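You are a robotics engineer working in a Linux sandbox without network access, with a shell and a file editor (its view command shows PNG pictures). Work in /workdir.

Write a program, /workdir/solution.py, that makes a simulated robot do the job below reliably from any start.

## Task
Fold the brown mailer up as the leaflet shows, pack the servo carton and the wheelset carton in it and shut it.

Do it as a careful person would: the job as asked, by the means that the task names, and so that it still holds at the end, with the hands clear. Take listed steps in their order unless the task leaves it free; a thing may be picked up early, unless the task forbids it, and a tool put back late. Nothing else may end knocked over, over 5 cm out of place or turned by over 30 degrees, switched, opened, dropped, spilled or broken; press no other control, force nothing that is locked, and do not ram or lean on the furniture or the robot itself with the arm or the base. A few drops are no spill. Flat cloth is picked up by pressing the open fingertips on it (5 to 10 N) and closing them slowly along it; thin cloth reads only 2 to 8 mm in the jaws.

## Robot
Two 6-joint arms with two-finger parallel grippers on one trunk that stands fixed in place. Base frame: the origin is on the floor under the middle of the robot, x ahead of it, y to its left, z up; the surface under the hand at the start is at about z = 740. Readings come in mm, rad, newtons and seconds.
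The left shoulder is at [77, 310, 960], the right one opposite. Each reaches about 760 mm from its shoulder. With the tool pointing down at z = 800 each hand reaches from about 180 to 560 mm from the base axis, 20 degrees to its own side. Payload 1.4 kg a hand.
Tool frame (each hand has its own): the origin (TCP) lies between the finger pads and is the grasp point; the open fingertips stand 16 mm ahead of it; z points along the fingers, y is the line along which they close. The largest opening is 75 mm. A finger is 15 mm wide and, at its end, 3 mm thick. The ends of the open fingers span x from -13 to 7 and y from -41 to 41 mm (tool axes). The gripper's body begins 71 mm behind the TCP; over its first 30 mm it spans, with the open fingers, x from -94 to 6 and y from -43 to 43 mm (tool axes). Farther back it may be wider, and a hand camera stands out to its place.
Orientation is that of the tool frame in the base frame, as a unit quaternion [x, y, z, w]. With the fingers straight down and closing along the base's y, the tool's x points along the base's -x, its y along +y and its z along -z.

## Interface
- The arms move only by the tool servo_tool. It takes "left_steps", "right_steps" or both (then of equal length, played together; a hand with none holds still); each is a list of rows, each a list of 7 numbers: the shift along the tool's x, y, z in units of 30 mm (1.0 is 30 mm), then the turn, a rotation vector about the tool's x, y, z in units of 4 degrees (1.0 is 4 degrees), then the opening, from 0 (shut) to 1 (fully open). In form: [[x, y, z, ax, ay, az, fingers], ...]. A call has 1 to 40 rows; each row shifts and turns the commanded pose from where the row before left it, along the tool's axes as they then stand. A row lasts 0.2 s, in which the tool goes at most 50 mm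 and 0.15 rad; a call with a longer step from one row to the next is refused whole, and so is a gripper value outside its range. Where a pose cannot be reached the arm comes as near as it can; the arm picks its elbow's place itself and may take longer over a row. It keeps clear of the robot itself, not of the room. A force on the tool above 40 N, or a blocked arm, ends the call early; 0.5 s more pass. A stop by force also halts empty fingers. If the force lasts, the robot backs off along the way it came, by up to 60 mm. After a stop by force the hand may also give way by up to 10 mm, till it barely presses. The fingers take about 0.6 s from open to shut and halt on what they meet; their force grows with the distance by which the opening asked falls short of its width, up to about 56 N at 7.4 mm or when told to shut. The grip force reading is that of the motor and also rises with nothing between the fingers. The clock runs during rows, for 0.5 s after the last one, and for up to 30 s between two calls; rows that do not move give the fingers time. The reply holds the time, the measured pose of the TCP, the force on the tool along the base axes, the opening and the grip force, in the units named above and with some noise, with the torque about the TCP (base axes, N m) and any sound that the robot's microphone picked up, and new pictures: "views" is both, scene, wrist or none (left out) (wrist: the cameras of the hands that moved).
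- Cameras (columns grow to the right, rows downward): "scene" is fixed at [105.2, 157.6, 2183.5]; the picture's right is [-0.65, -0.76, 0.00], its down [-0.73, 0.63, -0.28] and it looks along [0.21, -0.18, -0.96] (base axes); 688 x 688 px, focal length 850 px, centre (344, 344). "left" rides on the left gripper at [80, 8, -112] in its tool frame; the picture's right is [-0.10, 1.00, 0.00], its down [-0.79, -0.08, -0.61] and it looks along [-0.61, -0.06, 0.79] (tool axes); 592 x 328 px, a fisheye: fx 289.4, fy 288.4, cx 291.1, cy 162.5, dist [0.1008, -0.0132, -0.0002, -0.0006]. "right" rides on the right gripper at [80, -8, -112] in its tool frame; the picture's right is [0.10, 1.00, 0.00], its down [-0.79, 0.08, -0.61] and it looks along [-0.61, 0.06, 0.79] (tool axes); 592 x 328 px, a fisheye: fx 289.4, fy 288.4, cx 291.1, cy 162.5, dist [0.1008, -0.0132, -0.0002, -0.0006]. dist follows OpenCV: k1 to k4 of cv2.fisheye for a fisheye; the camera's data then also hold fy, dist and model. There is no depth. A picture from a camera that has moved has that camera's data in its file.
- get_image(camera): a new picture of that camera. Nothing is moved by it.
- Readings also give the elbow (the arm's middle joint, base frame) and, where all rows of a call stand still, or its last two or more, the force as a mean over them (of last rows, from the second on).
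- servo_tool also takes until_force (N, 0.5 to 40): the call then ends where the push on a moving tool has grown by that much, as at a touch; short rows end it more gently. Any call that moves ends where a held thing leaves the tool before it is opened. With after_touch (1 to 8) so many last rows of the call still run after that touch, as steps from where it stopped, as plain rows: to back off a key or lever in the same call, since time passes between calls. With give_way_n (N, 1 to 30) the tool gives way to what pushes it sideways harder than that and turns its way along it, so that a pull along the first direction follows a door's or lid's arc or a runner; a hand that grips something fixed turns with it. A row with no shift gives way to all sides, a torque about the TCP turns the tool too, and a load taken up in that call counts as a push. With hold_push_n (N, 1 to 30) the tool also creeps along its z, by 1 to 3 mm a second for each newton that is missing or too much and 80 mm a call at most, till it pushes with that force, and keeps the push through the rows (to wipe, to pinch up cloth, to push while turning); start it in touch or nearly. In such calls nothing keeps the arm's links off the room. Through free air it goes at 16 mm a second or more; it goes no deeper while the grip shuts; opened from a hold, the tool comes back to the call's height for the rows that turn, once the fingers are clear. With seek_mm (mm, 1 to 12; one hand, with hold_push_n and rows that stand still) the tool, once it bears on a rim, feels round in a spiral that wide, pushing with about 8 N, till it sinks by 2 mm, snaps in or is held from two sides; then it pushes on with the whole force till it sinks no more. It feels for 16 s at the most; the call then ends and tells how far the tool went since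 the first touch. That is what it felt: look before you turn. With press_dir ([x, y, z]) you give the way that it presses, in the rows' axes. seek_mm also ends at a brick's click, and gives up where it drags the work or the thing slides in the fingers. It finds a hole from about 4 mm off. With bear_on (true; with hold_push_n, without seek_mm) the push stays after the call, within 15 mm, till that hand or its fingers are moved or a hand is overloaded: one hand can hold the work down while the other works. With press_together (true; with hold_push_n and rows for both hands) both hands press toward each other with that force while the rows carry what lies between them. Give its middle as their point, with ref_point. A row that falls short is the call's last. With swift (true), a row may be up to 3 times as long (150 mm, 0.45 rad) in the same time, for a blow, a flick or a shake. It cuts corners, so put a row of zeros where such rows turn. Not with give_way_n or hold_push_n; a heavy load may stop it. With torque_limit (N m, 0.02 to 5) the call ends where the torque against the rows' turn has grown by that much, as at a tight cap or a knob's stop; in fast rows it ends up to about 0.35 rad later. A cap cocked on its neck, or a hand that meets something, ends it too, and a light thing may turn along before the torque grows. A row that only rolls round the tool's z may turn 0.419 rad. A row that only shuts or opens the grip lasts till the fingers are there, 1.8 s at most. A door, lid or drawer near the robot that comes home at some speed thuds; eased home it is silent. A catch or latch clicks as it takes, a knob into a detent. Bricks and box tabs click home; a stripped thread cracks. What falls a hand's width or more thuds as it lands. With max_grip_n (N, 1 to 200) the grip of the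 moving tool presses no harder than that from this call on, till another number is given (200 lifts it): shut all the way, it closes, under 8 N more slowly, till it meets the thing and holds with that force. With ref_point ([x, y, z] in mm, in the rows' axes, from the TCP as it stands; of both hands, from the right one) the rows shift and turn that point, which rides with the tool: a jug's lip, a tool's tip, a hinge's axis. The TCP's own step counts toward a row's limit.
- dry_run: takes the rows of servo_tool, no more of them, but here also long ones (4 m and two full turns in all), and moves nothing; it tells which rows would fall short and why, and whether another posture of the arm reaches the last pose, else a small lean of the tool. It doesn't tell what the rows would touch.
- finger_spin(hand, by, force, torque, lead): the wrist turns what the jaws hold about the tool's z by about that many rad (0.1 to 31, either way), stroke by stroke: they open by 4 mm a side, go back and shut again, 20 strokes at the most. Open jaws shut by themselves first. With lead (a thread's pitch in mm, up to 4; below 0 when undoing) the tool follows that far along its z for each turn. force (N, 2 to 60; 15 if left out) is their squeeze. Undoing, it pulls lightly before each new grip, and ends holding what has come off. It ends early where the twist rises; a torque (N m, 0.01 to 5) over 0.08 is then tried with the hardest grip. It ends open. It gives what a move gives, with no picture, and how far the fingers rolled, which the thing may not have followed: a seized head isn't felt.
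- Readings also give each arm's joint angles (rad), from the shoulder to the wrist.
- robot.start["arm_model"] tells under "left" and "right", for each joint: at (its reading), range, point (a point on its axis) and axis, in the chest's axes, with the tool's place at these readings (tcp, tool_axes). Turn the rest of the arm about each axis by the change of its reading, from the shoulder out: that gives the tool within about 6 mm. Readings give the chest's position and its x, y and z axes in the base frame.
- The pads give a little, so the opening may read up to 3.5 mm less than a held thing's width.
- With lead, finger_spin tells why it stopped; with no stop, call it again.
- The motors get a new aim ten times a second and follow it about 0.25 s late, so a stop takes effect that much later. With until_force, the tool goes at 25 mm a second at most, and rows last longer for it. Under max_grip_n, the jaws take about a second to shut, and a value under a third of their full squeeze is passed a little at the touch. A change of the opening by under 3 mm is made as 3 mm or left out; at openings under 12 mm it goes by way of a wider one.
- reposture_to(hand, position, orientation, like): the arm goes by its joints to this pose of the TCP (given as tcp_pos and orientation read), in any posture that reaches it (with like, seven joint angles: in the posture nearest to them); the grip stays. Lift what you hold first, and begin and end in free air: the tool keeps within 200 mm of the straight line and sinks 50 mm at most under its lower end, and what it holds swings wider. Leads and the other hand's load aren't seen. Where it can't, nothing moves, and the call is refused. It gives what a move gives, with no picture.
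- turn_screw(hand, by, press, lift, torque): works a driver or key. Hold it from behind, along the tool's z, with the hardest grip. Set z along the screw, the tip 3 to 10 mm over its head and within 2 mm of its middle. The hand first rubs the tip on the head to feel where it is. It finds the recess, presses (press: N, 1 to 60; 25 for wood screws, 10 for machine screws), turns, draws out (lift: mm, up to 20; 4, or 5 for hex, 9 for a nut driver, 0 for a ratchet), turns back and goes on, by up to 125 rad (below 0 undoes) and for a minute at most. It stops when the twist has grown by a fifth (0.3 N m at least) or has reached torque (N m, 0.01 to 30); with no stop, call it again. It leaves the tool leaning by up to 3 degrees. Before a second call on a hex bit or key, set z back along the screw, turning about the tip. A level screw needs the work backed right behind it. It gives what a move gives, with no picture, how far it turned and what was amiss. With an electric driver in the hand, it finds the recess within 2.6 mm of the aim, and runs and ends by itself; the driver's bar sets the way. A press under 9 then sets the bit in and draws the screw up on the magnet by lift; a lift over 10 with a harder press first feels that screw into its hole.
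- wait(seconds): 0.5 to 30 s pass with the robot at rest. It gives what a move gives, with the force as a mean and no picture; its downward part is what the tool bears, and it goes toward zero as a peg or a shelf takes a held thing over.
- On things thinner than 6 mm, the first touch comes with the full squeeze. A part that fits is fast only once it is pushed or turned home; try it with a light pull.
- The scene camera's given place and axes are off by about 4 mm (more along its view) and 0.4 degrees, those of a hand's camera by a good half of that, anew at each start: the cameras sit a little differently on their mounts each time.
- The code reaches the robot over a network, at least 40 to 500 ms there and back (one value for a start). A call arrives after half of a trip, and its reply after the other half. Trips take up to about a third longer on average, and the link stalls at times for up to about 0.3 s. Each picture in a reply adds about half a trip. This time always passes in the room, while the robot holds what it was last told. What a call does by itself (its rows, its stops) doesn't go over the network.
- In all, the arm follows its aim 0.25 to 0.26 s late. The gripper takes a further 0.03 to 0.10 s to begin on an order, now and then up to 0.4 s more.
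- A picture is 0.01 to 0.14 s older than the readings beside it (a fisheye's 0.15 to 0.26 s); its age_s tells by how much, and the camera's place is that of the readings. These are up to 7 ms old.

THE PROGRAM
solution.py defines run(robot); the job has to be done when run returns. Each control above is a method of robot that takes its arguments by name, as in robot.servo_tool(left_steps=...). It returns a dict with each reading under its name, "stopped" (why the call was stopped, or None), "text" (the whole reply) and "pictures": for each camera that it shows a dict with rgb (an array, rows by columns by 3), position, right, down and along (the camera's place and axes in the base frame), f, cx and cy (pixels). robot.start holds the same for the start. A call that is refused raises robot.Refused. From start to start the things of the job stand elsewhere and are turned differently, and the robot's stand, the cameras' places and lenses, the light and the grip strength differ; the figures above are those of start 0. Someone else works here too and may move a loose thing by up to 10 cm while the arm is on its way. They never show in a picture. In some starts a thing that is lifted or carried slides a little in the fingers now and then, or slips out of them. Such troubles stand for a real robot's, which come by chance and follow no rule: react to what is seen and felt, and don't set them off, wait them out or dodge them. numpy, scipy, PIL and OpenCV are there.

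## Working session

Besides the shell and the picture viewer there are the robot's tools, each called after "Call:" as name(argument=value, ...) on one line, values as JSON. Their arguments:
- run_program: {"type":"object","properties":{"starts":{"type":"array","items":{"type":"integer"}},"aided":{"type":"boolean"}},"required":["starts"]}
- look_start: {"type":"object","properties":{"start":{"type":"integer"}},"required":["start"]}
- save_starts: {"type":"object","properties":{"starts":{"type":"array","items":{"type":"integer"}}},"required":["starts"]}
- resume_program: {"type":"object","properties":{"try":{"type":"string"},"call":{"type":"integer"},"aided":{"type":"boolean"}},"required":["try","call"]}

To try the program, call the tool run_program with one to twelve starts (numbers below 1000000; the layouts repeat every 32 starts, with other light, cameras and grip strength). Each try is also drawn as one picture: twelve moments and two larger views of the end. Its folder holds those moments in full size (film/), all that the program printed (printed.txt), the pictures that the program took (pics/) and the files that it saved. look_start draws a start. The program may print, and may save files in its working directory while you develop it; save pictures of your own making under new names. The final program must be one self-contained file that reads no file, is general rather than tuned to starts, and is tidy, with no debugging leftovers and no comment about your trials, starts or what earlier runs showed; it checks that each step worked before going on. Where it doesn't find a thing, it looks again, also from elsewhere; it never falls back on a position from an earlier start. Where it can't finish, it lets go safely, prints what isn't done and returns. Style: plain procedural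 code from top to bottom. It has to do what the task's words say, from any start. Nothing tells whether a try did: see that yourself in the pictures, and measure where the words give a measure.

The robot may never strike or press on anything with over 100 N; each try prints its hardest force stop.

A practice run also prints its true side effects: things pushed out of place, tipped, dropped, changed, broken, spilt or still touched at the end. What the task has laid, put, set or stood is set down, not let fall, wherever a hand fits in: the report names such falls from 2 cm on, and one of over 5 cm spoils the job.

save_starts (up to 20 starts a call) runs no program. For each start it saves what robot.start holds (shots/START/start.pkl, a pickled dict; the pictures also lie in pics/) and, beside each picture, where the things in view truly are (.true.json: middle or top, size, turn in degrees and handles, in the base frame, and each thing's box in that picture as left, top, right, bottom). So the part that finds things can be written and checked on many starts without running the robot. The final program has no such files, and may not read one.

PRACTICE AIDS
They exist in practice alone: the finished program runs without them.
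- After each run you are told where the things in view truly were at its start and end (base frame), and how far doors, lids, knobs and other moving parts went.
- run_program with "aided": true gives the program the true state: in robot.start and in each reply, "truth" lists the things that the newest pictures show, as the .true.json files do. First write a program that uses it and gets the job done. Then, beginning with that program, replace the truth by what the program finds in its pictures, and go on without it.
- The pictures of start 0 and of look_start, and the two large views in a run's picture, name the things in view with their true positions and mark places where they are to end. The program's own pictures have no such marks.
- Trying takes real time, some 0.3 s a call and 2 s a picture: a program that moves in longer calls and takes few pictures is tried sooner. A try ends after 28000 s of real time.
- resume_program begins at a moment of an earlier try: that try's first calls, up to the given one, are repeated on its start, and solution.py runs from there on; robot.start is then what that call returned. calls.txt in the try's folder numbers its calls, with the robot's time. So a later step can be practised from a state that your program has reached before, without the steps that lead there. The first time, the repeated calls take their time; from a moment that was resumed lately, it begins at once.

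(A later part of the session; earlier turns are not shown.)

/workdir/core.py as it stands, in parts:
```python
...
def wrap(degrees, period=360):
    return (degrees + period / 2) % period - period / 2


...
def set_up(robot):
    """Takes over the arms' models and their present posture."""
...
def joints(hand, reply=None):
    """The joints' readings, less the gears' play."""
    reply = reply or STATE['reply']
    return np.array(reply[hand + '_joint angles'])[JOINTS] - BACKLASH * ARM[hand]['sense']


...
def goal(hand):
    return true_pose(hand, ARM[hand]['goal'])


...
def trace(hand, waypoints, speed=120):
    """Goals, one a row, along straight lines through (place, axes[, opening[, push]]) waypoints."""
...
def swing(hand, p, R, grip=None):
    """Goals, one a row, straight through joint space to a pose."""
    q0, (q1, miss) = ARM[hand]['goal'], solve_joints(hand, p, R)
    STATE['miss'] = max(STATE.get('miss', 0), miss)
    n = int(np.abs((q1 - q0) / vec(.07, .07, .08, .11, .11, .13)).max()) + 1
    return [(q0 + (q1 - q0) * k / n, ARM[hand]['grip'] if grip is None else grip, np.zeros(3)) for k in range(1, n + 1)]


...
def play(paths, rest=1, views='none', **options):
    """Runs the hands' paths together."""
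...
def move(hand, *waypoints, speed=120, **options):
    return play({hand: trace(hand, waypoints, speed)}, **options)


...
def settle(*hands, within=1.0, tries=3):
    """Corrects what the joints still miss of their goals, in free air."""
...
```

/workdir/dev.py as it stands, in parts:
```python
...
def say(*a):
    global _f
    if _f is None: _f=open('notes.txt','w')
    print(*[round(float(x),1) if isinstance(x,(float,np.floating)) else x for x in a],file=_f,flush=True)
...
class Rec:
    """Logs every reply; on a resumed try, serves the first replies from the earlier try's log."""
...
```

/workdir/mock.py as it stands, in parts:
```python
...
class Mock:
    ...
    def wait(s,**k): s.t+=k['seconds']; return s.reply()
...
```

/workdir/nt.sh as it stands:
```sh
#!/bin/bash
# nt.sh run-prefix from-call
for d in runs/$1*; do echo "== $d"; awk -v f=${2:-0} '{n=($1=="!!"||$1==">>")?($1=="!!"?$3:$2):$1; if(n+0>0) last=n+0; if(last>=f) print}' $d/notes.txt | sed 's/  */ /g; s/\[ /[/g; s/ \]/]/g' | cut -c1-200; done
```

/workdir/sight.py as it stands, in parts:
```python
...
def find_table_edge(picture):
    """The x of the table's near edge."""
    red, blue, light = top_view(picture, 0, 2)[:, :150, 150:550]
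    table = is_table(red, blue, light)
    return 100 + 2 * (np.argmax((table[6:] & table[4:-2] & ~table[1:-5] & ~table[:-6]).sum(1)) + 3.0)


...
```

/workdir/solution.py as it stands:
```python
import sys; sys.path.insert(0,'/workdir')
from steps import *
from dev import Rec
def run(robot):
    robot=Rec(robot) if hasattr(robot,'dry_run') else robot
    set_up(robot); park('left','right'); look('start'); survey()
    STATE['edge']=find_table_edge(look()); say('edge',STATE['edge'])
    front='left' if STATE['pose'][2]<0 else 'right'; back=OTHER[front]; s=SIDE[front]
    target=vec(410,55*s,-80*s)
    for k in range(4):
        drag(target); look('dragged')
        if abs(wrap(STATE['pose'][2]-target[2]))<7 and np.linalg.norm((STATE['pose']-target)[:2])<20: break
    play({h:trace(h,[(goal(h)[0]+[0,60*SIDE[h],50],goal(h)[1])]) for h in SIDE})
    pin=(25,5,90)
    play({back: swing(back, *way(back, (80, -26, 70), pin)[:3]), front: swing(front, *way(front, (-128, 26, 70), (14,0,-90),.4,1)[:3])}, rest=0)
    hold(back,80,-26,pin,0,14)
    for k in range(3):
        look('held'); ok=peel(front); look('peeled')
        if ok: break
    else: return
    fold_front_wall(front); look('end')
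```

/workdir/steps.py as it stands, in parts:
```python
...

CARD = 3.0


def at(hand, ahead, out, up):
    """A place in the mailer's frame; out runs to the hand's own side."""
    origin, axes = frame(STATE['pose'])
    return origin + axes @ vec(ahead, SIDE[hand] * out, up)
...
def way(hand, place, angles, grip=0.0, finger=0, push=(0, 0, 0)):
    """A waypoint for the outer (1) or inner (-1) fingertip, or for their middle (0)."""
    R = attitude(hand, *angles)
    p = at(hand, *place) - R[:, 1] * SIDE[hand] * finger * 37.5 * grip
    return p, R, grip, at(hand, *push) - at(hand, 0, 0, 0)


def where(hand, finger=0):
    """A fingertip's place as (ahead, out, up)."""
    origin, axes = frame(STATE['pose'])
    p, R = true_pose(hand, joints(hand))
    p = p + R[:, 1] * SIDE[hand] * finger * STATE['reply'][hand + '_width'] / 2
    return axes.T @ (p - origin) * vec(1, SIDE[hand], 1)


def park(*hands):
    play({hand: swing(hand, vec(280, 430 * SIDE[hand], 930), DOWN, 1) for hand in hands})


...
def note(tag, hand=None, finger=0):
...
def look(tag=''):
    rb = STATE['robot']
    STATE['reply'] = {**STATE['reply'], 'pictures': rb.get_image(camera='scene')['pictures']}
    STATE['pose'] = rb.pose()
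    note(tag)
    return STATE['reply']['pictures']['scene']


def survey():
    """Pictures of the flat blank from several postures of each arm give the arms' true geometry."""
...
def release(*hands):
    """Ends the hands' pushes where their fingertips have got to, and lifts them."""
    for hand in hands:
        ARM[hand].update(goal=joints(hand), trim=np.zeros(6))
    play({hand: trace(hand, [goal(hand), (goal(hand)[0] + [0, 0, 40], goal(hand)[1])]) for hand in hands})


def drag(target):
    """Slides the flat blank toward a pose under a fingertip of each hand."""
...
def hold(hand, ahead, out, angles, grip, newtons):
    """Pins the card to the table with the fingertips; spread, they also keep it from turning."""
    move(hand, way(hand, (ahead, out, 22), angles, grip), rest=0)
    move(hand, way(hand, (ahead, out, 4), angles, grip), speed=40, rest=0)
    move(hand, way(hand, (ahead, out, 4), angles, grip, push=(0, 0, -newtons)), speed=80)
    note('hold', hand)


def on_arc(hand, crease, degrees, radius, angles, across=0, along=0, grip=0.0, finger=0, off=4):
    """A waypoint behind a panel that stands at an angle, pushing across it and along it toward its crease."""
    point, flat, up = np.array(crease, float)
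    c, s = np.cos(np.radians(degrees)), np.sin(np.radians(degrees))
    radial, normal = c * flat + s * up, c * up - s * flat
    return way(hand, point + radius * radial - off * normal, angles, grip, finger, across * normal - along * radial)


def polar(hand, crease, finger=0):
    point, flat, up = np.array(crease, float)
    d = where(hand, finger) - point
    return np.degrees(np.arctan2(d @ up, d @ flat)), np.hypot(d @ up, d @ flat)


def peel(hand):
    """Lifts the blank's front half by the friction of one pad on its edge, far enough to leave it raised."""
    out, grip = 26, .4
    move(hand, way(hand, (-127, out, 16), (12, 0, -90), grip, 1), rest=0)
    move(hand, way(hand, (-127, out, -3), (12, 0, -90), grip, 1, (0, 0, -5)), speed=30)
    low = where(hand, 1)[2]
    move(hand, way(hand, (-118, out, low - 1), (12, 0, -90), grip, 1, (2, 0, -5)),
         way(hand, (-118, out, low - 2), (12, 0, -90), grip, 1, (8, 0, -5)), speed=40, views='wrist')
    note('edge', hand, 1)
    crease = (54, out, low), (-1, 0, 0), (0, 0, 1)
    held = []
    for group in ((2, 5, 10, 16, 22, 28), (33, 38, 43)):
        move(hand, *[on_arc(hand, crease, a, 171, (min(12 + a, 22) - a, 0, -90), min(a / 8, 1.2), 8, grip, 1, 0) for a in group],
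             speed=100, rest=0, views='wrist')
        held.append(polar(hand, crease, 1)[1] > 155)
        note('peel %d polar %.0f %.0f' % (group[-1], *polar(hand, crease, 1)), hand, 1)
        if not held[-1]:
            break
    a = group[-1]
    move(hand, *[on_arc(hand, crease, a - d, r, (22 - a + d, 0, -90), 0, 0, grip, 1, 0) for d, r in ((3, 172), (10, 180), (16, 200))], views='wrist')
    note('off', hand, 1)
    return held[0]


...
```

```bash
cd /workdir; python3 - <<'E'
s=open('steps.py').read()
a=s.index('def peel(hand)')
s=s[:a]+'''def peel(hand, crease, radius, twist, preload, stages):
    """Lifts a flat edge by the friction of one pad, far enough to leave it raised; tells whether the pad held."""
    point, flat, up = np.array(crease, float)
    grip, edge = .4, point + radius * flat
    move(hand, way(hand, edge + 8 * flat + 16 * up, (12, 0, twist), grip, 1), rest=0)
    move(hand, way(hand, edge + 8 * flat - 3 * up, (12, 0, twist), grip, 1, -5 * up), speed=30)
    low = where(hand, 1)[2] * up
    move(hand, way(hand, edge - flat + low - up, (12, 0, twist), grip, 1, -2 * flat - 5 * up),
         way(hand, edge - flat + low - 2 * up, (12, 0, twist), grip, 1, -preload * flat - 5 * up), speed=40, views='wrist')
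    note('edge', hand, 1)
    crease, held = (point + low, flat, up), []
    for stage in stages:
        move(hand, *[on_arc(hand, crease, a, radius - 2, (max(min(12 + a, 22) - a, -14), 0, twist), min(a / 8, 1.2), preload, grip, 1, 0)
                     for a in stage], speed=100, rest=0, views='wrist')
        held.append(polar(hand, crease, 1)[1] > radius - 17)
        note('peel %d polar %.0f %.0f' % (stage[-1], *polar(hand, crease, 1)), hand, 1)
        if not held[-1]:
            break
    a = stage[-1]
    move(hand, *[on_arc(hand, crease, a - d, radius + r, (max(22 - a + d, -14), 0, twist), 0, 0, grip, 1, 0)
                 for d, r in ((3, 0), (10, 8), (16, 28))], views='wrist')
    note('off', hand, 1)
    return held[0]


def raise_front_half(hand):
    other, pin = OTHER[hand], (25, 8, 90)
    play({other: swing(other, *way(other, (80, -26, 70), pin)[:3]),
          hand: swing(hand, *way(hand, (-128, 26, 70), (12, 0, -90), .4, 1)[:3])}, rest=0)
    hold(other, 80, -26, pin, 0, 14)
    for _ in range(3):
        look('held')
        if peel(hand, ((54, 26, 0), (-1, 0, 0), (0, 0, 1)), 173, -90, 8, ((2, 5, 10, 16, 22, 28), (33, 38, 43))):
            return
    raise Stop('peel')


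def fold_front_wall(hand):
    """Gets a fingertip under the raised front wall and bends it far enough over to stay upright."""
    other, pin, low = OTHER[hand], (35, 10, 90), (53, 3, -98)
    crease = (-54, 26, 1.5), (-1, 0, 0), (0, 0, 1)
    move(hand, way(hand, (-145, 26, 30), low), way(hand, (-135, 26, 4), low), rest=0)
    move(hand, way(hand, (-108, 26, 4), low), speed=60, views='wrist')
    note('under', hand)
    release(other)
    move(other, way(other, (10, -26, 50), pin))
    hold(other, 0, -26, pin, 0, 14)
    move(hand, *[on_arc(hand, crease, a, max(50, 60 - a / 6), (min(53, 75 - a / 3.2), 3, -98), 4 + 2 * (a > 140))
                 for a in (25, 40, 55, 70, 85, 100, 115, 130, 146)], speed=70, views='wrist')
    note('push polar %.0f %.0f' % polar(hand, crease), hand)
    STATE['robot'].wait(seconds=8)
    move(hand, *[on_arc(hand, crease, a, 52, (35, 0, -90)) for a in (120, 100, 70)], way(hand, (-100, 26, 80), (35, 0, -90)), views='wrist')
    note('folded', hand)


def fold_back_wall(hand):
    """Pins the far side flap with the other hand and bends the back wall over by its lid."""
    other, pin, low = OTHER[hand], (0, 37, 9), (52, 10, 74)
    crease = (54, -32, 1.5), (1, 0, 0), (0, 0, 1)
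    move(other, way(other, (-110, 120, 100), (15, 20, -45), .75), way(other, (-20, 191, 70), pin, .75), rest=0)
    hold(other, -20, 191, pin, .75, 14)
    release(hand)
    move(hand, way(hand, (150, -32, 90), (35, 10, 85)), way(hand, (305, -32, 70), low), speed=200, rest=0)
    look('behind')
    move(hand, way(hand, (300, -32, 5), low), way(hand, (250, -32, 5), low), speed=80, views='wrist')
    note('under', hand)
    path = [on_arc(hand, crease, a, np.interp(a, (60, 130), (192, 150)), np.array(low) + np.clip((a - 70) / 70, 0, 1) * vec(-14, 0, 14), 1.3 + (a > 140))
            for a in (10, 25, 40, 55, 70, 85, 100, 115, 130, 140, 148)]
    for part in (path[:3], path[3:6], path[6:]):
        move(hand, *part, views='wrist')
        note('push polar %.0f %.0f' % polar(hand, crease), hand)
    note('holder', other)
    STATE['robot'].wait(seconds=8)
    move(hand, *[on_arc(hand, crease, a, 152, (45, 10, 80)) for a in (130, 110, 90, 70)], views='wrist')
    note('folded', hand)
    release(other)


def on_front_wall(hand, out, twist, lean, up=46, grip=0.0, push=0):
    return way(hand, (-53.5 - up * .14, out, up), (-8 * np.sign(twist), lean, twist), grip, 0, (0, 0, -push))


def pinch(hand, out, twist, lean):
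    """Takes the standing front wall by its faces."""
    move(hand, on_front_wall(hand, out, twist, lean, 90, .5), speed=200, rest=0)
    move(hand, on_front_wall(hand, out, twist, lean, 46, .5), rest=0)
    settle(hand)
    move(hand, on_front_wall(hand, out, twist, lean), rest=5, views='wrist', max_grip_n=30)
    note('pinched %.1f' % STATE['reply'][hand + '_width'], hand)
    STATE['pinch'] = out, twist, lean


def unpinch(hand):
    ARM[hand].update(goal=joints(hand), trim=np.zeros(6))
    move(hand, (*goal(hand), 0), (*goal(hand), .5), rest=2)
    move(hand, on_front_wall(hand, *STATE['pinch'], 100, .5), rest=0)


def carry(hand, target):
    """Slides the mailer to a pose by its front wall."""
    start, path = STATE['pose'], []
    for k in np.linspace(0, 1, 5)[1:]:
        STATE['pose'] = start + k * (target - start)
        path.append(on_front_wall(hand, *STATE['pinch']))
    move(hand, *path, speed=90)
    settle(hand)


def aside(hand):
    move(hand, way(hand, (-70, 200, 130), (30, 15, 20)), speed=250, rest=0)


def fold_ears(hand):
    """Swings both ears of the hand's side in."""
    for ahead, angles in ((-57, (48, 11, -16)), (56, (63, 0, 4))):
        crease = (ahead, 85, 22), (0, 1, 0), (-np.sign(ahead), 0, 0)
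        move(hand, on_arc(hand, crease, 0, 85, angles, off=16), speed=160, rest=0)
        move(hand, on_arc(hand, crease, 0, 40, angles, off=16), rest=0)
        move(hand, *[on_arc(hand, crease, a, 38, angles, 2, off=6) for a in (10, 35, 60, 85, 110, 135)], speed=60, rest=10, views='wrist')
        note('ear polar %.0f %.0f' % polar(hand, crease), hand)
        move(hand, on_arc(hand, crease, 100, 38, angles, off=6), on_arc(hand, crease, 60, 38, angles, off=6),
             way(hand, (ahead * .6, 170, 40), angles), views='wrist')
        note('ear done', hand)


def straddle(hand, outer, inner, lean, push=0):
    """A waypoint with the outer and the inner fingertip at two places (out, up) in the middle of the side wall."""
    d = vec(*outer) - inner
    return way(hand, (0, *outer), (np.degrees(np.arctan2(-d[1], d[0])), lean, 0), np.linalg.norm(d) / 75, 1, (0, -push, 0))


def fold_side(hand):
    """Stands the outer wall up, rolls the inner wall over the ears and squeezes it home."""
    crease, low = ((0, 88, 1.5), (0, 1, 0), (0, 0, 1)), (53, 10, 0)
    move(hand, way(hand, (0, 235, 50), (12, 0, 0), .4, 1), speed=200, rest=0)
    for _ in range(3):
        look('held')
        if peel(hand, ((0, 88, 0), (0, 1, 0), (0, 0, 1)), 136, 0, 5.5, ((2, 5, 10, 16, 22, 28), (35, 42, 50))):
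            break
    else:
        raise Stop('peel')
    move(hand, way(hand, (0, 250, 60), low), way(hand, (0, 245, 5), low), rest=0)
    move(hand, way(hand, (0, 200, 5), low), speed=80, views='wrist')
    note('under', hand)
    for stage in ((20, 40, 60), (75, 88)):
        move(hand, *[on_arc(hand, crease, a, 110, low, 1.5) for a in stage], speed=90, views='wrist')
        note('up polar %.0f %.0f' % polar(hand, crease), hand)
    for stage in ((((103, 60), (70, 114), 15, 2), ((92, 52), (50, 102), 24, 3)), (((91, 56), (37, 72), 33, 3),),
                  (((91, 38), (45, 38), 33, 3),), (((91, 20), (62, 20), 33, 2),)):
        move(hand, *[straddle(hand, *s) for s in stage], speed=50, views='wrist')
        note('roll', hand, 1)
    move(hand, way(hand, (0, 83, 18), (0, 33, 0), .25), way(hand, (0, 83, 18), (0, 33, 0), 0), speed=40, rest=5, views='wrist', max_grip_n=30)
    note('squeezed %.1f' % STATE['reply'][hand + '_width'], hand)
    move(hand, way(hand, (0, 83, 18), (0, 33, 0), .4), rest=2)
    move(hand, way(hand, (-10, 83, 90), (0, 33, 0), .4), views='wrist')
    note('side done', hand)
'''
s=s.replace("CARD = 3.0\n","CARD = 3.0\n\n\nclass Stop(Exception):\n    pass\n")
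open('steps.py','w').write(s)
open('solution.py','w').write('''import sys; sys.path.insert(0,'/workdir')
from steps import *
from dev import Rec
def run(robot):
    robot=Rec(robot) if hasattr(robot,'dry_run') else robot
    try: job(robot)
    except Stop as e: say('STOP',e)
def job(robot):
    set_up(robot); park('left','right'); look('start'); survey()
    STATE['edge']=find_table_edge(look()); say('edge',STATE['edge'])
    front='left' if STATE['pose'][2]<0 else 'right'; back=OTHER[front]; s=SIDE[front]
    target=vec(388,40*s,-74*s)
    for k in range(4):
        drag(target); look('dragged')
        if abs(wrap(STATE['pose'][2]-target[2]))<6 and np.linalg.norm((STATE['pose']-target)[:2])<15: break
    play({h:trace(h,[(goal(h)[0]+[0,60*SIDE[h],50],goal(h)[1])]) for h in SIDE})
    raise_front_half(front); look(); fold_front_wall(front); look()
    fold_back_wall(back)
    move(front,way(front,(-90,150,110),(10,15,-45),.5),speed=200,rest=0); park(back); look('walls')
    pinch(front,0,-90,0); carry(front,vec(410,50*s,-22*s)); unpinch(front); park(front); look('carried')
    play({back:swing(back,*on_front_wall(back,24,90,31,110,.5)[:3])},rest=0)
    pinch(back,24,90,31); carry(back,vec(412,0,0)); move(back,on_front_wall(back,24,90,31,push=8)); look('canonical')
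    play({front:swing(front,*way(front,(-70,200,110),(48,11,-16))[:3])},rest=0)
    fold_ears(front); look('ears'); unpinch(back); aside(back); look()
    move(front,way(front,(-60,170,120),(20,20,30),.5),speed=200,rest=0)
    pinch(front,24,90,31); move(front,on_front_wall(front,24,90,31,push=8)); look()
    fold_ears(back); look('ears')
    fold_side(back); look('side')
''')
E
python3 off.py 388,40,-74
```

```text
9 GAP 14.9 tool/tool row 2/4
113 GAP 1.6 tool/tool row 3/5

t 238.9999999999999
```

```bash
cd /workdir; sed -i 's/pinch(front,24,90,31); move(front,on_front_wall(front,24,90,31/pinch(front,42,90,31); move(front,on_front_wall(front,42,90,31/' solution.py; python3 off.py 388,40,-74
```

```text
9 GAP 14.9 tool/tool row 2/4
113 GAP 12.4 tool/tool row 4/5

t 238.9999999999999
```

Call:
run_program(starts=[2,15], aided=true)

```text
start 2: the program ran to its end; ended at 365 s after 156 calls; force stops 0; side effects: none; picture: runs/027_start2/film.png
truly, at the start (base frame, mm): brown mailer middle [355.0, 48.0, 741.0], turned -126.0 degrees; servo carton middle [379.0, 344.0, 750.0], turned -70.0 degrees; brown mailer inside top [359.0, 45.0, 743.0], turned -126.0 degrees; wheelset carton middle [441.0, -266.0, 749.0], turned 87.0 degrees; brown mailer right back ear middle [360.0, -90.0, 741.0], turned to 0.0 degrees (shut 90.0, open 0.0); brown mailer right outer wall middle [284.0, -50.0, 741.0], turned to -0.0 degrees (shut 90.0, open 0.0); brown mailer right wall top middle [263.0, -79.0, 741.0], turned to 0.0 degrees (shut 90.0, open 0.0); brown mailer right inner wall middle [243.0, -108.0, 741.0], turned to 0.0 degrees (shut 90.0, open 0.0); brown mailer back wall middle [426.0, -3.0, 741.0], turned to -0.0 degrees (shut 90.0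, open 0.0); brown mailer right lid wing middle [435.0, -135.0, 741.0], turned to 0.0 degrees (shut 90.0, open 0.0); brown mailer right front ear middle [223.0, 9.0, 741.0], turned to -0.0 degrees (shut 90.0, open 0.0); brown mailer lid middle [494.0, -53.0, 741.0], turned to -0.0 degrees (shut 90.0, open 0.0); brown mailer front wall middle [286.0, 98.0, 741.0], turned to 0.0 degrees (shut 90.0, open 0.0); brown mailer left back ear middle [488.0, 86.0, 741.0], turned to 0.0 degrees (shut 90.0, open 0.0); brown mailer tuck flap middle [560.0, -101.0, 741.0], turned to -0.0 degrees (shut 90.0, open 0.0); brown mailer left outer wall middle [426.0, 146.0, 741.0], turned to -0.0 degrees (shut 90.0, open 0.0)
truly, at the end (base frame, mm): brown mailer middle [288.0, 233.0, 741.0], turned -176.0 degrees; servo carton middle [380.0, 356.0, 750.0], turned -71.0 degrees; brown mailer inside top [289.0, 229.0, 743.0], turned -176.0 degrees; wheelset carton middle [416.0, -286.0, 749.0], turned 119.0 degrees; brown mailer front wall middle [284.0, 307.0, 766.0], turned to 50.7 degrees (shut 90.0, open 0.0); brown mailer tuck flap middle [293.0, 155.0, 938.0], turned to 1.3 degrees (shut 90.0, open 0.0); brown mailer left front ear middle [392.0, 313.0, 766.0], turned to 1.3 degrees (shut 90.0, open 0.0); brown mailer left outer wall middle [409.0, 241.0, 742.0], turned to 0.1 degrees (shut 90.0, open 0.0); brown mailer back wall middle [292.0, 173.0, 774.0], turned to 79.6 degrees (shut 90.0, open 0.0); brown mailer left back ear middle [401.0, 180.0, 772.0], turned to -0.9 degrees (shut 90.0, open 0.0); brown mailer left wall top middle [445.0, 243.0, 742.0], turned to 0.0 degrees (shut 90.0, open 0.0); brown mailer lid middle [293.0, 162.0, 858.0], turned to 4.8 degrees (shut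 90.0, open 0.0); brown mailer left lid wing middle [394.0, 166.0, 857.0], turned to -6.9 degrees (shut 90.0, open 0.0); brown mailer right front ear middle [175.0, 300.0, 766.0], turned to 0.1 degrees (shut 90.0, open 0.0); brown mailer left inner wall middle [480.0, 245.0, 742.0], turned to 0.1 degrees (shut 90.0, open 0.0); brown mailer right outer wall middle [168.0, 226.0, 741.0], turned to -0.4 degrees (shut 90.0, open 0.0)
truly, parts that move: brown mailer right back ear turns from 90 (shut) to 0 (open) degrees: 0 at the start, -1 to 0 on the way, -1 at the end; brown mailer right outer wall turns from 90 (shut) to 0 (open) degrees: -0 at the start, -0.4 to 1.8 on the way, -0.4 at the end; brown mailer right wall top turns from 90 (shut) to 0 (open) degrees: 0 at the start, 0 to 0 on the way, -0 at the end; brown mailer right inner wall turns from 90 (shut) to 0 (open) degrees: 0 at the start, 0 to 0 on the way, -0 at the end; brown mailer back wall turns from 90 (shut) to 0 (open) degrees: -0 at the start, -0 to 138.2 on the way, 79.6 at the end; brown mailer right lid wing turns from 90 (shut) to 0 (open) degrees: 0 at the start, -0.8 to 0 on the way, -0.5 at the end; brown mailer right front ear turns from 90 (shut) to 0 (open) degrees: -0 at the start, -0 to 0.1 on the way, 0.1 at the end; brown mailer lid turns from 90 (shut) to 0 (open) degrees: -0 at the start, -0 to 16.7 on the way, 4.8 at the end

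start 15: the program ran to its end; ended at 305 s after 149 calls; force stops 0; side effects: swap box front is still touched; picture: runs/027_start15/film.png
truly, at the start (base frame, mm): brown mailer middle [466.0, -48.0, 741.0], turned -102.0 degrees; servo carton middle [497.0, 254.0, 750.0], turned 159.0 degrees; brown mailer inside top [470.0, -49.0, 743.0], turned -102.0 degrees; wheelset carton middle [537.0, -374.0, 749.0], turned 172.0 degrees; brown mailer left front ear middle [407.0, 76.0, 741.0], turned to -0.0 degrees (shut 90.0, open 0.0); brown mailer front wall middle [382.0, -30.0, 741.0], turned to 0.0 degrees (shut 90.0, open 0.0); brown mailer left outer wall middle [492.0, 70.0, 741.0], turned to -0.0 degrees (shut 90.0, open 0.0); brown mailer left wall top middle [500.0, 105.0, 741.0], turned to 0.0 degrees (shut 90.0, open 0.0); brown mailer left inner wall middle [508.0, 139.0, 741.0], turned to 0.0 degrees (shut 90.0, open 0.0); brown mailer right front ear middle [360.0, -136.0, 741.0], turned to -0.0 degrees (shut 90.0, open 0.0); brown mailer left back ear middle [573.0, 40.0, 741.0], turned to 0.0 degrees (shut 90.0, open 0.0); brown mailer back wall middle [551.0, -67.0, 741.0], turned to -0.0 degrees (shut 90.0, open 0.0); brown mailer right outer wall middle [440.0, -167.0, 741.0], turned to -0.0 degrees (shut 90.0, open 0.0); brown mailer right inner wall middle [425.0, -236.0, 741.0], turned to 0.0 degrees (shut 90.0, open 0.0); brown mailer right wall top middle [433.0, -202.0, 741.0], turned to 0.0 degrees (shut 90.0, open 0.0); brown mailer right back ear middle [526.0, -173.0, 741.0], turned to 0.0 degrees (shut 90.0, open 0.0)
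truly, at the end (base frame, mm): brown mailer middle [417.0, 2.0, 742.0], turned -89.0 degrees; servo carton middle [448.0, 308.0, 750.0], turned 129.0 degrees; brown mailer inside top [421.0, 2.0, 743.0], turned -89.0 degrees; wheelset carton middle [537.0, -374.0, 749.0], turned 172.0 degrees; brown mailer left front ear middle [381.0, 91.0, 776.0], turned to 78.4 degrees (shut 90.0, open 0.0); brown mailer right inner wall middle [420.0, -186.0, 757.0], turned to 9.2 degrees (shut 90.0, open 0.0); brown mailer front wall middle [359.0, 1.0, 773.0], turned to 81.1 degrees (shut 90.0, open 0.0); brown mailer right wall top middle [420.0, -155.0, 743.0], turned to 16.4 degrees (shut 90.0, open 0.0); brown mailer left outer wall middle [416.0, 123.0, 742.0], turned to 0.0 degrees (shut 90.0, open 0.0); brown mailer left back ear middle [460.0, 95.0, 779.0], turned to 72.5 degrees (shut 90.0, open 0.0); brown mailer right outer wall middle [419.0, -119.0, 742.0], turned to 0.0 degrees (shut 90.0, open 0.0); brown mailer left wall top middle [415.0, 159.0, 742.0], turned to -0.2 degrees (shut 90.0, open 0.0); brown mailer back wall middle [484.0, 3.0, 772.0], turned to 68.4 degrees (shut 90.0, open 0.0); brown mailer right front ear middle [383.0, -88.0, 776.0], turned to 78.5 degrees (shut 90.0, open 0.0); brown mailer right back ear middle [463.0, -90.0, 779.0], turned to 71.4 degrees (shut 90.0, open 0.0); brown mailer left inner wall middle [415.0, 194.0, 742.0], turned to 0.1 degrees (shut 90.0, open 0.0)
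truly, parts that move: brown mailer left front ear turns from 90 (shut) to 0 (open) degrees: -0 at the start, -10.2 to 143.2 on the way, 78.4 at the end; brown mailer front wall turns from 90 (shut) to 0 (open) degrees: 0 at the start, 0 to 139.9 on the way, 81.1 at the end; brown mailer left outer wall turns from 90 (shut) to 0 (open) degrees: -0 at the start, -1 to 2.3 on the way, 0 at the end; brown mailer left wall top turns from 90 (shut) to 0 (open) degrees: 0 at the start, -0.2 to 0.3 on the way, -0.2 at the end; brown mailer left inner wall turns from 90 (shut) to 0 (open) degrees: 0 at the start, 0 to 0.6 on the way, 0.1 at the end; brown mailer right front ear turns from 90 (shut) to 0 (open) degrees: -0 at the start, -10.2 to 143.3 on the way, 78.5 at the end; brown mailer left back ear turns from 90 (shut) to 0 (open) degrees: 0 at the start, -5.1 to 133.2 on the way, 72.5 at the end; brown mailer back wall turns from 90 (shut) to 0 (open) degrees: -0 at the start, -0 to 138.2 on the way, 68.4 at the end
```

```bash
cd /workdir; ./nt.sh 027 24 | grep -v -E "down|short" | cut -c1-190
```

```text
== runs/027_start15
24 81 dragged [392. 25. -58.] 
32 90 dragged [395. 34. -73.] 
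37 99 hold r [82.1 -22.4 -0.1] F [0.3 -0.4 15.] f [0.1 0.1 -12.8]
38 99 held [395. 34. -73.] 
41 104 edge l [-120.9 22.6 -3.4] F [-8.2 -4.8 2.7] f [8.3 0.5 -4.3] [395. 34. -73.] 
42 106 peel 28 polar 27 165 l [-94. 29.6 70.4] F [-12.2 -3.2 1.9] f [6.6 -0.6 1.2] [400. 26. -75.] BW=21.6 FW=9.5 LOW=2.3 ROW=2.3
43 107 peel 43 polar 42 167 l [-70. 29.1 107.9] F [-13.3 -5. 3.6] f [6.5 -0.4 -0.7] [402. 19. -75.] BW=36.2 FW=9.5 LOW=2.3 lid=0.3 ROW=2.3
44 109 off l [-126.2 25.2 85.6] F [5. 5.3 -0.3] f [0.1 0.1 0.] [399. 30. -75.] BW=6.8 FW=0.4 LOW=1.3 lid=0.3
45 109 [399. 30. -75.] BW=6.8 FW=0.4 LOW=1.3 lid=0.3
47 113 under l [-108.7 24.8 2.9] F [-1.7 -1.7 3.3] f [0.2 0.1 0.1] [400. 30. -75.] BW=7.1 FW=0.4 LOW=1.3 lid=0.3
52 120 hold r [2.1 -23.7 1.1] F [-0.1 0.5 16.3] f [-0. 0. -13.5]
53 123 push polar 139 54 l [-13.3 26.3 36.6] F [-7.4 -3.3 7.7] f [3.7 -0.1 -6.8] [400. 30. -75.] BW=8.0 FW=138.6 LFE=-6.6 RFE=-6.6
55 134 folded l [-100.9 27.1 78.8] F [2.2 4.9 -1.2] f [-0.1 -0.6 0.1] [400. 30. -75.] BW=8.0 FW=82.5 LFE=-0.8 RFE=-0.8
56 134 [400. 30. -75.] BW=8.0 FW=82.5 LFE=-0.8 RFE=-0.8
60 142 hold l [-23. 187.5 -2.1] F [-0.1 2.8 17.5] f [-0.8 -0.5 -11.9]
63 146 behind [400. 30. -75.] BW=8.0 FW=82.5 LFE=-0.8
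64 149 under r [251.6 -30.4 2.2] F [5.5 -5. -3.3] f [-0.7 -0.7 -0.4] [399. 31. -75.] BW=12.0 FW=82.4 LFE=-0.8 lid=0.3
65 152 push polar 40 192 r [201. -33.5 124.5] F [3.1 -6.2 -1.] f [-0.2 0.1 0.4] [399. 31. -75.] BW=35.3 FW=82.4 LFE=-0.8 LIW=0.6 LOW=-1.0 LWT=0.3 lid=10.2 TF=3.2
66 154 push polar 84 178 r [71.8 -32. 178.2] F [0.7 6.5 -0.7] f [-1.2 -0.1 -0.5] [399. 31. -75.] BW=79.0 FW=82.4 LFE=-0.8 LOW=-0.6 lid=10.2 TF=2.4
67 157 push polar 146 154 r [-73.3 -30.4 87.7] F [2.9 3.1 2.6] f [-1. -0.3 -2.3] [399. 31. -75.] BW=137.0 FW=82.4 LBE=-1.9 LFE=-0.8 lid=16.6 RFE=-0.8 TF=1.4
67 157 holder l [-22.8 187. -2.3] F [-0.5 1.4 16.2] f [-0.7 -0.5 -12.7] [399. 31. -75.] BW=137.0 FW=82.4 LBE=-1.9 LFE=-0.8 lid=16.6 RFE=-0.8 TF=1.4
69 168 folded r [111.6 -31.9 139.3] F [-2.1 7.3 -0.9] f [-0.3 0.2 0.2] [399. 31. -75.] BW=79.8 FW=82.4 LBE=-0.9 LFE=-0.8 lid=4.6 RBE=-0.9 TF=1.3
73 176 walls [399. 31. -75.] BW=79.8 FW=82.4 LBE=-0.9 LFE=-0.8 lid=4.6 RFE=-0.8 TF=1.3
79 185 pinched 2.7 l [-62.5 -1.6 47.3] F [-1.5 -3.3 1.1] f [0.2 0.3 -0.] [400. 31. -75.] BW=79.3 FW=81.6 LBE=-0.9 LFE=-0.8 lid=4.5 RBE=-0.9 RFE=-0.8
87 198 carried [418. 46. -23.] FW=79.5 LBE=-0.9 LFE=-0.8 RBE=-0.9
94 210 pinched 2.7 r [-59.4 23.8 48.4] F [-0.6 5.6 0.9] f [-0.1 -0.4 -0.3] [420. 44. -23.] BW=74.4 FW=81.3 LBE=-0.9 LFE=-0.8 lid=3.7 RBE=-0.9 RFE=-0.8
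98 214 canonical [414. -2. 0.] BW=73.6 FW=81.7 LBE=-0.9 LFE=-0.8 lid=3.6 RBE=-0.9 RFE=-0.8
102 225 ear polar 137 34 l [-33.5 59.9 21.8] F [1.8 1.6 2.9] f [-0.6 -0.9 -0.7] [414. -2. 1.] BW=73.6 FW=81.5 LBE=-0.9 LFE=143.2 RBE=-0.9 RFE=-0.8
103 227 ear done l [-32.7 170.1 39.8] F [1.4 -0.7 -3.6] f [-0.5 0.3 0.3] [414. -2. 1.] BW=73.6 FW=81.5 LBE=-0.9 LFE=78.5 RBE=-0.9 RFE=-0.8
106 235 ear polar 127 37 l [26.4 62.9 22.7] F [-5.2 2.5 2.6] f [0.2 -1. -0.4] [414. -4. 0.] BW=70.5 FW=81.7 LBE=133.2 LFE=78.4 lid=3.6 RBE=-0.9 RFE=-0.8
107 237 ear done l [34. 169.7 39.9] F [-5.8 -3.1 1.9] f [-0.9 -0. -0.3] [414. -5. 0.] BW=70.5 FW=81.7 LBE=72.5 LFE=78.4 LLW=0.3 RBE=-0.9 RFE=-0.8
108 237 ears [414. -5. 0.] BW=70.5 FW=81.7 LBE=72.5 LFE=78.4 LLW=0.3 RBE=-0.9 RFE=-0.8
112 243 [414. -5. 0.] BW=70.5 LBE=72.5 LFE=78.4 LLW=0.3 RBE=-0.9 RFE=-0.8
119 255 pinched 2.7 l [-59.2 42.7 48.1] F [4.3 -2.4 0.1] f [-0.1 0. 0.9] [418. -4. 0.] BW=70.4 FW=81.7 LBE=72.5 LFE=78.4 LLW=0.3 lid=3.5 RFE=-0.8
121 257 [418. -4. 0.] BW=70.4 FW=81.5 LBE=72.5 LFE=78.4 LLW=0.3 lid=3.5 RFE=-0.8
124 265 ear polar 136 35 r [-32.2 59.7 23.] F [2.1 1.6 1.7] f [0.2 -2.3 -1.7] [418. -3. 0.] BW=70.4 FW=81.1 LBE=72.5 LFE=78.4 RBE=-0.9 RFE=143.3
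125 267 ear done r [-32.1 170.5 39.1] F [-1.1 -1.4 -4.] f [-0.7 0.8 1.2] [418. -3. 0.] BW=70.4 FW=81.0 LBE=72.5 LFE=78.4 RBE=-0.9 RFE=78.5
128 275 ear polar 129 37 r [27.4 61.7 24.6] F [-6.7 1.4 2.] f [0.7 -1. -0.4] [418. -1. 1.] BW=69.4 FW=81.2 LBE=72.5 LFE=78.4 lid=3.5 RBE=131.7 RFE=78.5
129 277 ear done r [36.2 170.5 42.3] F [-6.7 -3. 2.2] f [-0.7 -0.6 -0.8] [418. -1. 1.] BW=69.4 FW=81.2 LBE=72.5 LFE=78.4 RBE=71.4 RFE=78.5
130 277 ears [418. -1. 1.] BW=69.4 FW=81.2 LBE=72.5 LFE=78.4 RBE=71.4 RFE=78.5
132 279 held [418. -1. 1.] BW=69.4 FW=81.2 LBE=72.5 LFE=78.4 RBE=71.4 RFE=78.5
135 284 edge r [-2.7 231.9 -1.5] F [-7.4 8.2 9.1] f [0.3 -7.3 -7.3] [418. -1. 1.] BW=69.4 FW=81.1 LBE=72.5 LFE=78.4 RBE=71.4 RFE=78.5
136 286 peel 28 polar 33 117 r [1. 186.2 60.8] F [-7. 5.1 2.3] f [0.2 -1.8 -1.4] [418. 2. 1.] BW=69.4 FW=81.2 LBE=72.5 LFE=78.4 RBE=71.4 RFE=78.5 RIW=26.0 ROW=1.7 RWT=34.5
137 288 off r [1.8 251.6 31.5] F [1.5 -0.2 2.1] f [-0. -0.7 -1.5] [418. 2. 1.] BW=69.4 FW=81.2 LBE=72.5 LFE=78.4 RBE=71.4 RFE=78.5 RIW=6.7 RWT=11.0
138 288 held [418. 2. 1.] BW=69.4 FW=81.2 LBE=72.5 LFE=78.4 RBE=71.4 RFE=78.5 RIW=6.7 RWT=11.0
141 292 edge r [-1.2 229.3 -1.8] F [-5.1 8.7 8.6] f [0. -6.9 -8.3] [418. 2. 1.] BW=69.4 FW=81.1 LBE=72.5 LFE=78.4 RBE=71.4 RFE=78.5 RIW=2.0 RWT=2.8
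142 294 peel 28 polar 34 111 r [1.8 179.8 59.8] F [-6.5 2.3 2.6] f [0.3 -0.7 -2.4] [418. 2. 1.] BW=69.2 FW=81.2 LBE=72.5 LFE=78.4 RBE=71.4 RFE=78.5 RIW=25.6 ROW=4.8 RWT=40.6
143 296 off r [-2.6 251.7 29.8] F [0.1 0. 1.6] f [-0. -0.3 0.7] [418. 2. 1.] BW=68.4 FW=81.2 LBE=72.5 LFE=78.4 RBE=71.4 RFE=78.5 RIW=9.0 RWT=16.1
144 296 held [418. 2. 1.] BW=68.4 FW=81.2 LBE=72.5 LFE=78.4 RBE=71.4 RFE=78.5 RIW=9.0 RWT=16.1
147 301 edge r [-0.5 220.2 -1.7] F [-5.5 5. 7.2] f [0.3 -5. -5.7] [418. 2. 1.] BW=68.4 FW=81.1 LBE=72.5 LFE=78.4 RBE=71.4 RFE=78.5 RIW=2.7 RWT=4.1
148 303 peel 28 polar 34 112 r [1.8 181. 60.1] F [-6.6 4.3 1.2] f [0.3 -0.9 -1.6] [418. 2. 1.] BW=68.4 FW=81.1 LBE=72.5 LFE=78.4 RBE=71.4 RFE=78.5 RIW=24.6 RLW=-0.4 ROW=5.3 RWT=40.4
149 305 off r [-0.4 249.7 30.3] F [1.1 -0.9 2.6] f [0.2 -0.1 0.5] [417. 2. 1.] BW=68.4 FW=81.1 LBE=72.5 LFE=78.4 RBE=71.4 RFE=78.5 RIW=9.2 RWT=16.4
STOP peel
== runs/027_start2
24 79 dragged [383. 31. -62.] 
32 88 dragged [393. 33. -70.] 
37 98 hold r [81.5 -20.9 -1.6] F [-0.5 0. 14.6] f [0.5 0.3 -12.1]
38 98 held [393. 33. -70.] 
41 103 edge l [-122.8 22.5 -3.4] F [-8.9 -4.4 4.6] f [9.2 0.2 -6.9] [393. 33. -70.] 
42 105 peel 28 polar 26 167 l [-95.9 29.7 69.3] F [-12.5 -4.5 2.3] f [6.6 -0.7 1.4] [398. 26. -71.] BW=21.3 FW=9.7 LOW=1.9 ROW=1.8
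43 106 peel 43 polar 42 168 l [-71.4 30.8 107.4] F [-12.9 -2.5 3.1] f [6.7 -0.5 -0.7] [400. 19. -71.] BW=36.1 FW=9.7 LOW=1.9 lid=0.3 ROW=1.8
44 108 off l [-126.6 24.4 83.9] F [4. 4.7 0.1] f [0.1 0.2 0.6] [397. 30. -71.] BW=6.6 LOW=1.2 lid=0.3 ROW=1.2
45 108 [397. 30. -71.] BW=6.6 LOW=1.2 lid=0.3 ROW=1.2
47 113 under l [-110. 22.9 2.8] F [-2.4 -1.6 2.8] f [1.4 0.2 -1.] [397. 30. -71.] BW=6.7 LOW=1.2 lid=0.3 ROW=1.2
52 120 hold r [2.7 -24.4 -1.1] F [0.9 -1.8 15.7] f [0.3 0.5 -12.7]
53 123 push polar 151 46 l [-14.3 19.8 23.9] F [-3.5 -3.4 2.5] f [-0.7 -0.2 -0.1] [397. 30. -71.] BW=7.8 FW=54.1 LOW=0.8 ROW=0.8
55 134 folded l [-100. 26.2 80.] F [1.8 3.6 -1.8] f [-0.7 -0.5 0.4] [397. 30. -71.] BW=7.8 FW=54.1 LOW=0.8 ROW=0.8
56 134 [397. 30. -71.] BW=7.8 FW=54.1 LOW=0.8 ROW=0.8
60 143 hold l [-23.9 187.7 -0.2] F [-2.8 -5.7 15.6] f [-0.4 -0.2 -12.5]
63 147 behind [397. 30. -71.] BW=7.8 FW=54.1
64 150 under r [251. -29.3 0.2] F [5.7 -5.5 -2.6] f [-0.4 -1.1 -0.3] [397. 31. -71.] BW=10.9 FW=54.1
65 152 push polar 39 192 r [203.4 -31.9 122.3] F [4.6 -5.9 -1.5] f [-1.1 -0.2 0.1] [397. 31. -71.] BW=34.3 FW=54.1 LOW=-0.9 LWT=0.5 lid=10.0 TF=3.1
66 155 push polar 85 177 r [69.6 -27.4 177.5] F [1.3 3.9 -1.4] f [-0.3 0. 0.2] [397. 31. -71.] BW=78.8 FW=54.1 lid=10.3 TF=2.5
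67 158 push polar 147 152 r [-73.5 -26.9 84.1] F [2.9 6.7 2.4] f [-0.8 -0.6 -2.] [397. 31. -71.] BW=137.0 FW=54.1 LBE=-2.4 LLW=-9.2 lid=16.7 TF=1.4
67 158 holder l [-23.9 187.3 -0.9] F [-3.1 -3.5 16.] f [-0.4 -0.2 -12.5] [397. 31. -71.] BW=137.0 FW=54.1 LBE=-2.4 LLW=-9.2 lid=16.7 TF=1.4
69 170 folded r [110.9 -32.7 139.7] F [-2.7 7.3 -0.5] f [-0.2 0.1 0.2] [397. 31. -71.] BW=131.9 FW=54.1 LBE=-0.9 LLW=-7.7 LOW=-0.3 lid=7.9 RBE=-0.9 TF=1.4
73 177 walls [385. 39. -66.] BW=79.8 FW=53.7 LBE=-0.9 LLW=-6.0 lid=4.7 TF=1.3
79 187 pinched 0.0 l [-62. -1.8 44.6] F [3. 2.6 -1.7] f [0.2 -0. 0.5] [385. 40. -66.] BW=79.5 FW=50.9 LBE=-0.9 LLW=-6.0 lid=4.7 RBE=-0.9
85 198 carried [385. 40. -66.] FW=50.9 lid=4.7 RBE=-0.9 TF=1.3
92 211 pinched 0.0 r [-62.3 24. 46.3] F [3.4 3.2 0.1] f [-0.1 0.4 1.] [310. 169. -70.] BW=97.6 FW=50.8 LBE=-0.9 LLW=-6.1 lid=5.6 RBE=-0.9 TF=1.3
98 218 canonical [310. 169. -70.] BW=79.9 FW=50.8 LBE=-0.9 LLW=-6.1 lid=4.8 RBE=-0.9 TF=1.3
102 229 ear polar 145 43 l [-31.9 49.5 23.3] F [1.4 5.7 -1.9] f [-0.8 0.6 0.2] [296. 153. -68.] BW=78.6 FW=50.8 LBE=-0.9 LFE=1.3 LLW=-6.1 lid=4.6 RBE=-0.9 MISS 24.8
103 232 ear done l [-35.4 169. 41.] F [-1.2 -9.4 0.3] f [0.5 -0.8 -1.1] [296. 153. -68.] BW=78.6 FW=50.8 LBE=-0.9 LFE=1.3 LLW=-6.1 lid=4.6 RBE=-0.9 TF=1.3 MISS 14.2
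106 242 ear polar 143 49 l [26.9 46. 21.6] F [3.4 7.4 -2.5] f [0.5 2. 1.6] [282. 145. -75.] BW=76.3 FW=50.8 LBE=-0.9 LFE=1.3 LLW=-6.9 lid=4.5 RBE=-0.9 TF=1.3 MISS 44.5
107 245 ear done l [27.6 158.1 39.3] F [-3.8 -7.3 1.8] f [0.2 0.4 0.9] [282. 145. -75.] BW=76.3 FW=50.8 LBE=-0.9 LFE=1.3 LLW=-6.9 lid=4.5 RBE=-0.9 TF=1.3 MISS 43.4
108 245 ears [282. 145. -75.] BW=76.3 FW=50.8 LBE=-0.9 LFE=1.3 LLW=-6.9 lid=4.5 RBE=-0.9 TF=1.3
112 252 [286. 228. -83.] LBE=-0.9 LFE=1.3 LLW=-6.9 lid=4.8 RBE=-1.0 RLW=-0.8 ROW=-0.3 TF=1.3 MISS 33.4
119 267 pinched 0.0 l [-51.9 37.8 44.] F [-1.6 -3. 0.9] f [0.6 0.3 2.1] [286. 228. -83.] BW=79.9 FW=50.7 LBE=-0.9 LFE=1.3 LLW=-6.9 lid=4.8 RBE=-1.0 RLW=-0.8 TF=1.3 MISS 57.0
121 270 [286. 228. -83.] BW=79.9 FW=50.7 LBE=-0.9 LFE=1.3 LLW=-6.9 lid=4.8 RBE=-1.0 RLW=-0.8 TF=1.3 MISS 56.0
124 278 ear polar 108 169 r [104.1 33.6 87.2] F [1.2 1.6 1.6] f [-5.7 8.5 125.3] [287. 230. -83.] BW=79.9 FW=50.7 LBE=-0.9 LFE=1.3 LLW=-6.9 lid=4.8 TF=1.3 MISS 56.1
125 281 ear done r [91. 94.1 157.1] F [0.7 -0.9 -3.2] f [-47.9 -38.3 30.5] [288. 233. -86.] BW=79.9 FW=50.7 LBE=-0.9 LFE=1.3 LLW=-6.9 lid=4.8 RLW=-0.5 TF=1.3 MISS 56.4
128 288 ear polar -141 92 r [113.5 13. 129.7] F [7.7 4. -1.8] f [-64.8 -63.2 -141.8] [288. 233. -86.] BW=79.9 FW=50.7 LBE=-0.9 LFE=1.3 LLW=-6.9 lid=4.8 RBE=-1.0 RLW=-0.5 TF=1.3 MISS 26.5
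129 290 ear done r [119.8 64.8 229.5] F [-4.3 -1.9 2.7] f [-135.4 -83.8 -270.4] [288. 233. -86.] BW=79.9 FW=50.7 LBE=-0.9 LFE=1.3 LLW=-6.9 lid=4.8 RLW=-0.5 TF=1.3 MISS 26.2
130 290 ears [288. 233. -86.] BW=79.9 FW=50.7 LBE=-0.9 LFE=1.3 LLW=-6.9 lid=4.8 RLW=-0.5 TF=1.3
132 292 held [288. 233. -86.] BW=79.8 FW=50.7 LBE=-0.9 LFE=1.3 LLW=-6.9 lid=4.8 RLW=-0.5 TF=1.3 MISS 56.9
135 302 edge r [129.7 66.1 209.2] F [0.4 -0.5 -3.] f [-7. 18.3 2.1] [288. 233. -86.] BW=79.8 FW=50.7 LBE=-0.9 LFE=1.3 LLW=-6.9 lid=4.8 RLW=-0.5 TF=1.3 MISS 56.5
136 303 peel 28 polar 118 47 r [130.1 65.9 209.8] F [1.7 -0.1 -4.3] f [8. 36.2 97.7] [288. 233. -86.] BW=79.8 FW=50.7 LBE=-0.9 LFE=1.3 LLW=-6.9 lid=4.8 RLW=-0.5 TF=1.3 MISS 103.0
137 307 off r [169.3 124.7 168.7] F [-5.7 -2.1 2.1] f [41.1 71. 143.3] [288. 233. -86.] BW=79.8 FW=50.7 LBE=-0.9 LFE=1.3 LLW=-6.9 lid=4.8 RLW=-0.5 TF=1.3 MISS 107.5
138 307 held [288. 233. -86.] BW=79.8 FW=50.7 LBE=-0.9 LFE=1.3 LLW=-6.9 lid=4.8 RLW=-0.5 TF=1.3
141 320 edge r [175.9 -70.3 101.8] F [0.5 0.6 -1.4] f [-3.5 81.2 35.4] [288. 233. -86.] BW=79.7 FW=50.7 LBE=-0.9 LFE=1.3 LLW=-6.9 lid=4.8 ROW=-0.4 TF=1.3 MISS 82.1
142 324 peel 28 polar 140 155 r [145.5 -30. 156.7] F [7.3 4.9 -2.7] f [-14.3 46.9 54.] [288. 233. -86.] BW=79.7 FW=50.7 LBE=-0.9 LFE=1.3 LLW=-6.9 lid=4.8 RLW=-0.5 TF=1.3 MISS 88.4
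143 327 peel 50 polar 128 161 r [128.9 -10.8 183.8] F [0.7 -0.1 -2.9] f [-18.4 31.9 40.3] [288. 233. -86.] BW=79.6 FW=50.7 LBE=-0.9 LFE=1.3 LLW=-6.9 lid=4.8 RLW=-0.5 TF=1.3 MISS 88.3
144 330 off r [171.5 44.9 129.1] F [-6.5 -4.8 1.4] f [-29.5 30.7 87.5] [288. 233. -86.] BW=79.6 FW=50.7 LBE=-0.9 LFE=1.3 LLW=-6.9 lid=4.8 RBE=-1.0 RLW=-0.5 TF=1.3 MISS 94.7
146 337 under r [150.6 -9.8 133.5] F [5.9 3. -0.1] f [51.1 137.8 146.8] [288. 233. -86.] BW=79.6 FW=50.7 LBE=-0.9 LFE=1.3 LLW=-6.9 lid=4.8 RLW=-0.5 TF=1.3 MISS 95.1
147 341 up polar 123 267 r [104.5 -59.3 224.2] F [3.1 2.1 -1.7] f [71.5 137.7 89.4] [288. 233. -86.] BW=79.6 FW=50.7 LBE=-0.9 LFE=1.3 LLW=-6.9 lid=4.8 ROW=-0.4 TF=1.3 MISS 86.4
148 344 up polar 128 328 r [101.7 -113. 260.8] F [7.5 3.5 -2.3] f [52.9 124.5 79.2] [288. 233. -86.] BW=79.6 FW=50.7 LBE=-0.9 LFE=1.3 LLW=-6.9 lid=4.8 ROW=-0.4 TF=1.3 MISS 79.2
!! stopped 149 stopped in row 14 (right hand): the arm was blocked (arm near the other arm
 >> 149 ['the left forearm leant on something, up to 6 N']
149 348 roll r [144. -117.3 209.7] F [1.2 0.4 0.1] f [0. -0. 0.] [288. 233. -86.] BW=79.6 FW=50.7 LBE=-0.9 LFE=1.3 LLW=-6.9 lid=4.8 ROW=-0.4 TF=1.3 MISS 71.0
150 349 roll r [147.4 -118.1 209.4] F [0.7 -0.2 -0.1] f [8.3 60.4 -12.7] [288. 233. -86.] BW=79.6 FW=50.7 LBE=-0.9 LFE=1.3 LLW=-6.9 lid=4.8 ROW=-0.4 TF=1.3 MISS 54.5
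151 351 roll r [140.6 -116.7 211.6] F [3.1 1.8 -0.7] f [-6.9 35.8 -39.6] [288. 233. -86.] BW=79.6 FW=50.7 LBE=-0.9 LFE=1.3 LLW=-6.9 lid=4.8 ROW=-0.4 TF=1.3 MISS 51.5
152 354 roll r [132.5 -118.9 204.8] F [-1. 0.8 3.] f [-6.9 39.7 -39.] [288. 233. -86.] BW=79.6 FW=50.7 LBE=-0.9 LFE=1.3 LLW=-6.9 lid=4.8 ROW=-0.4 TF=1.3 MISS 51.7
153 360 squeezed 0.0 r [129.8 -117.7 192.3] F [-0.4 0.4 2.2] f [-5.8 48.1 -33.] [288. 233. -86.] BW=79.6 FW=50.7 LBE=-0.9 LFE=1.3 LLW=-6.9 lid=4.8 ROW=-0.4 TF=1.3 MISS 52.0
155 365 side done r [127.8 -51.9 224.6] F [-5.8 -3.3 1.4] f [-3. 35.4 -40.1] [288. 233. -86.] BW=79.6 FW=50.7 LBE=-0.9 LFE=1.3 LLW=-6.9 lid=4.8 ROW=-0.4 TF=1.3 MISS 54.7
156 365 side [288. 233. -86.] BW=79.6 FW=50.7 LBE=-0.9 LFE=1.3 LLW=-6.9 lid=4.8 ROW=-0.4 TF=1.3
```

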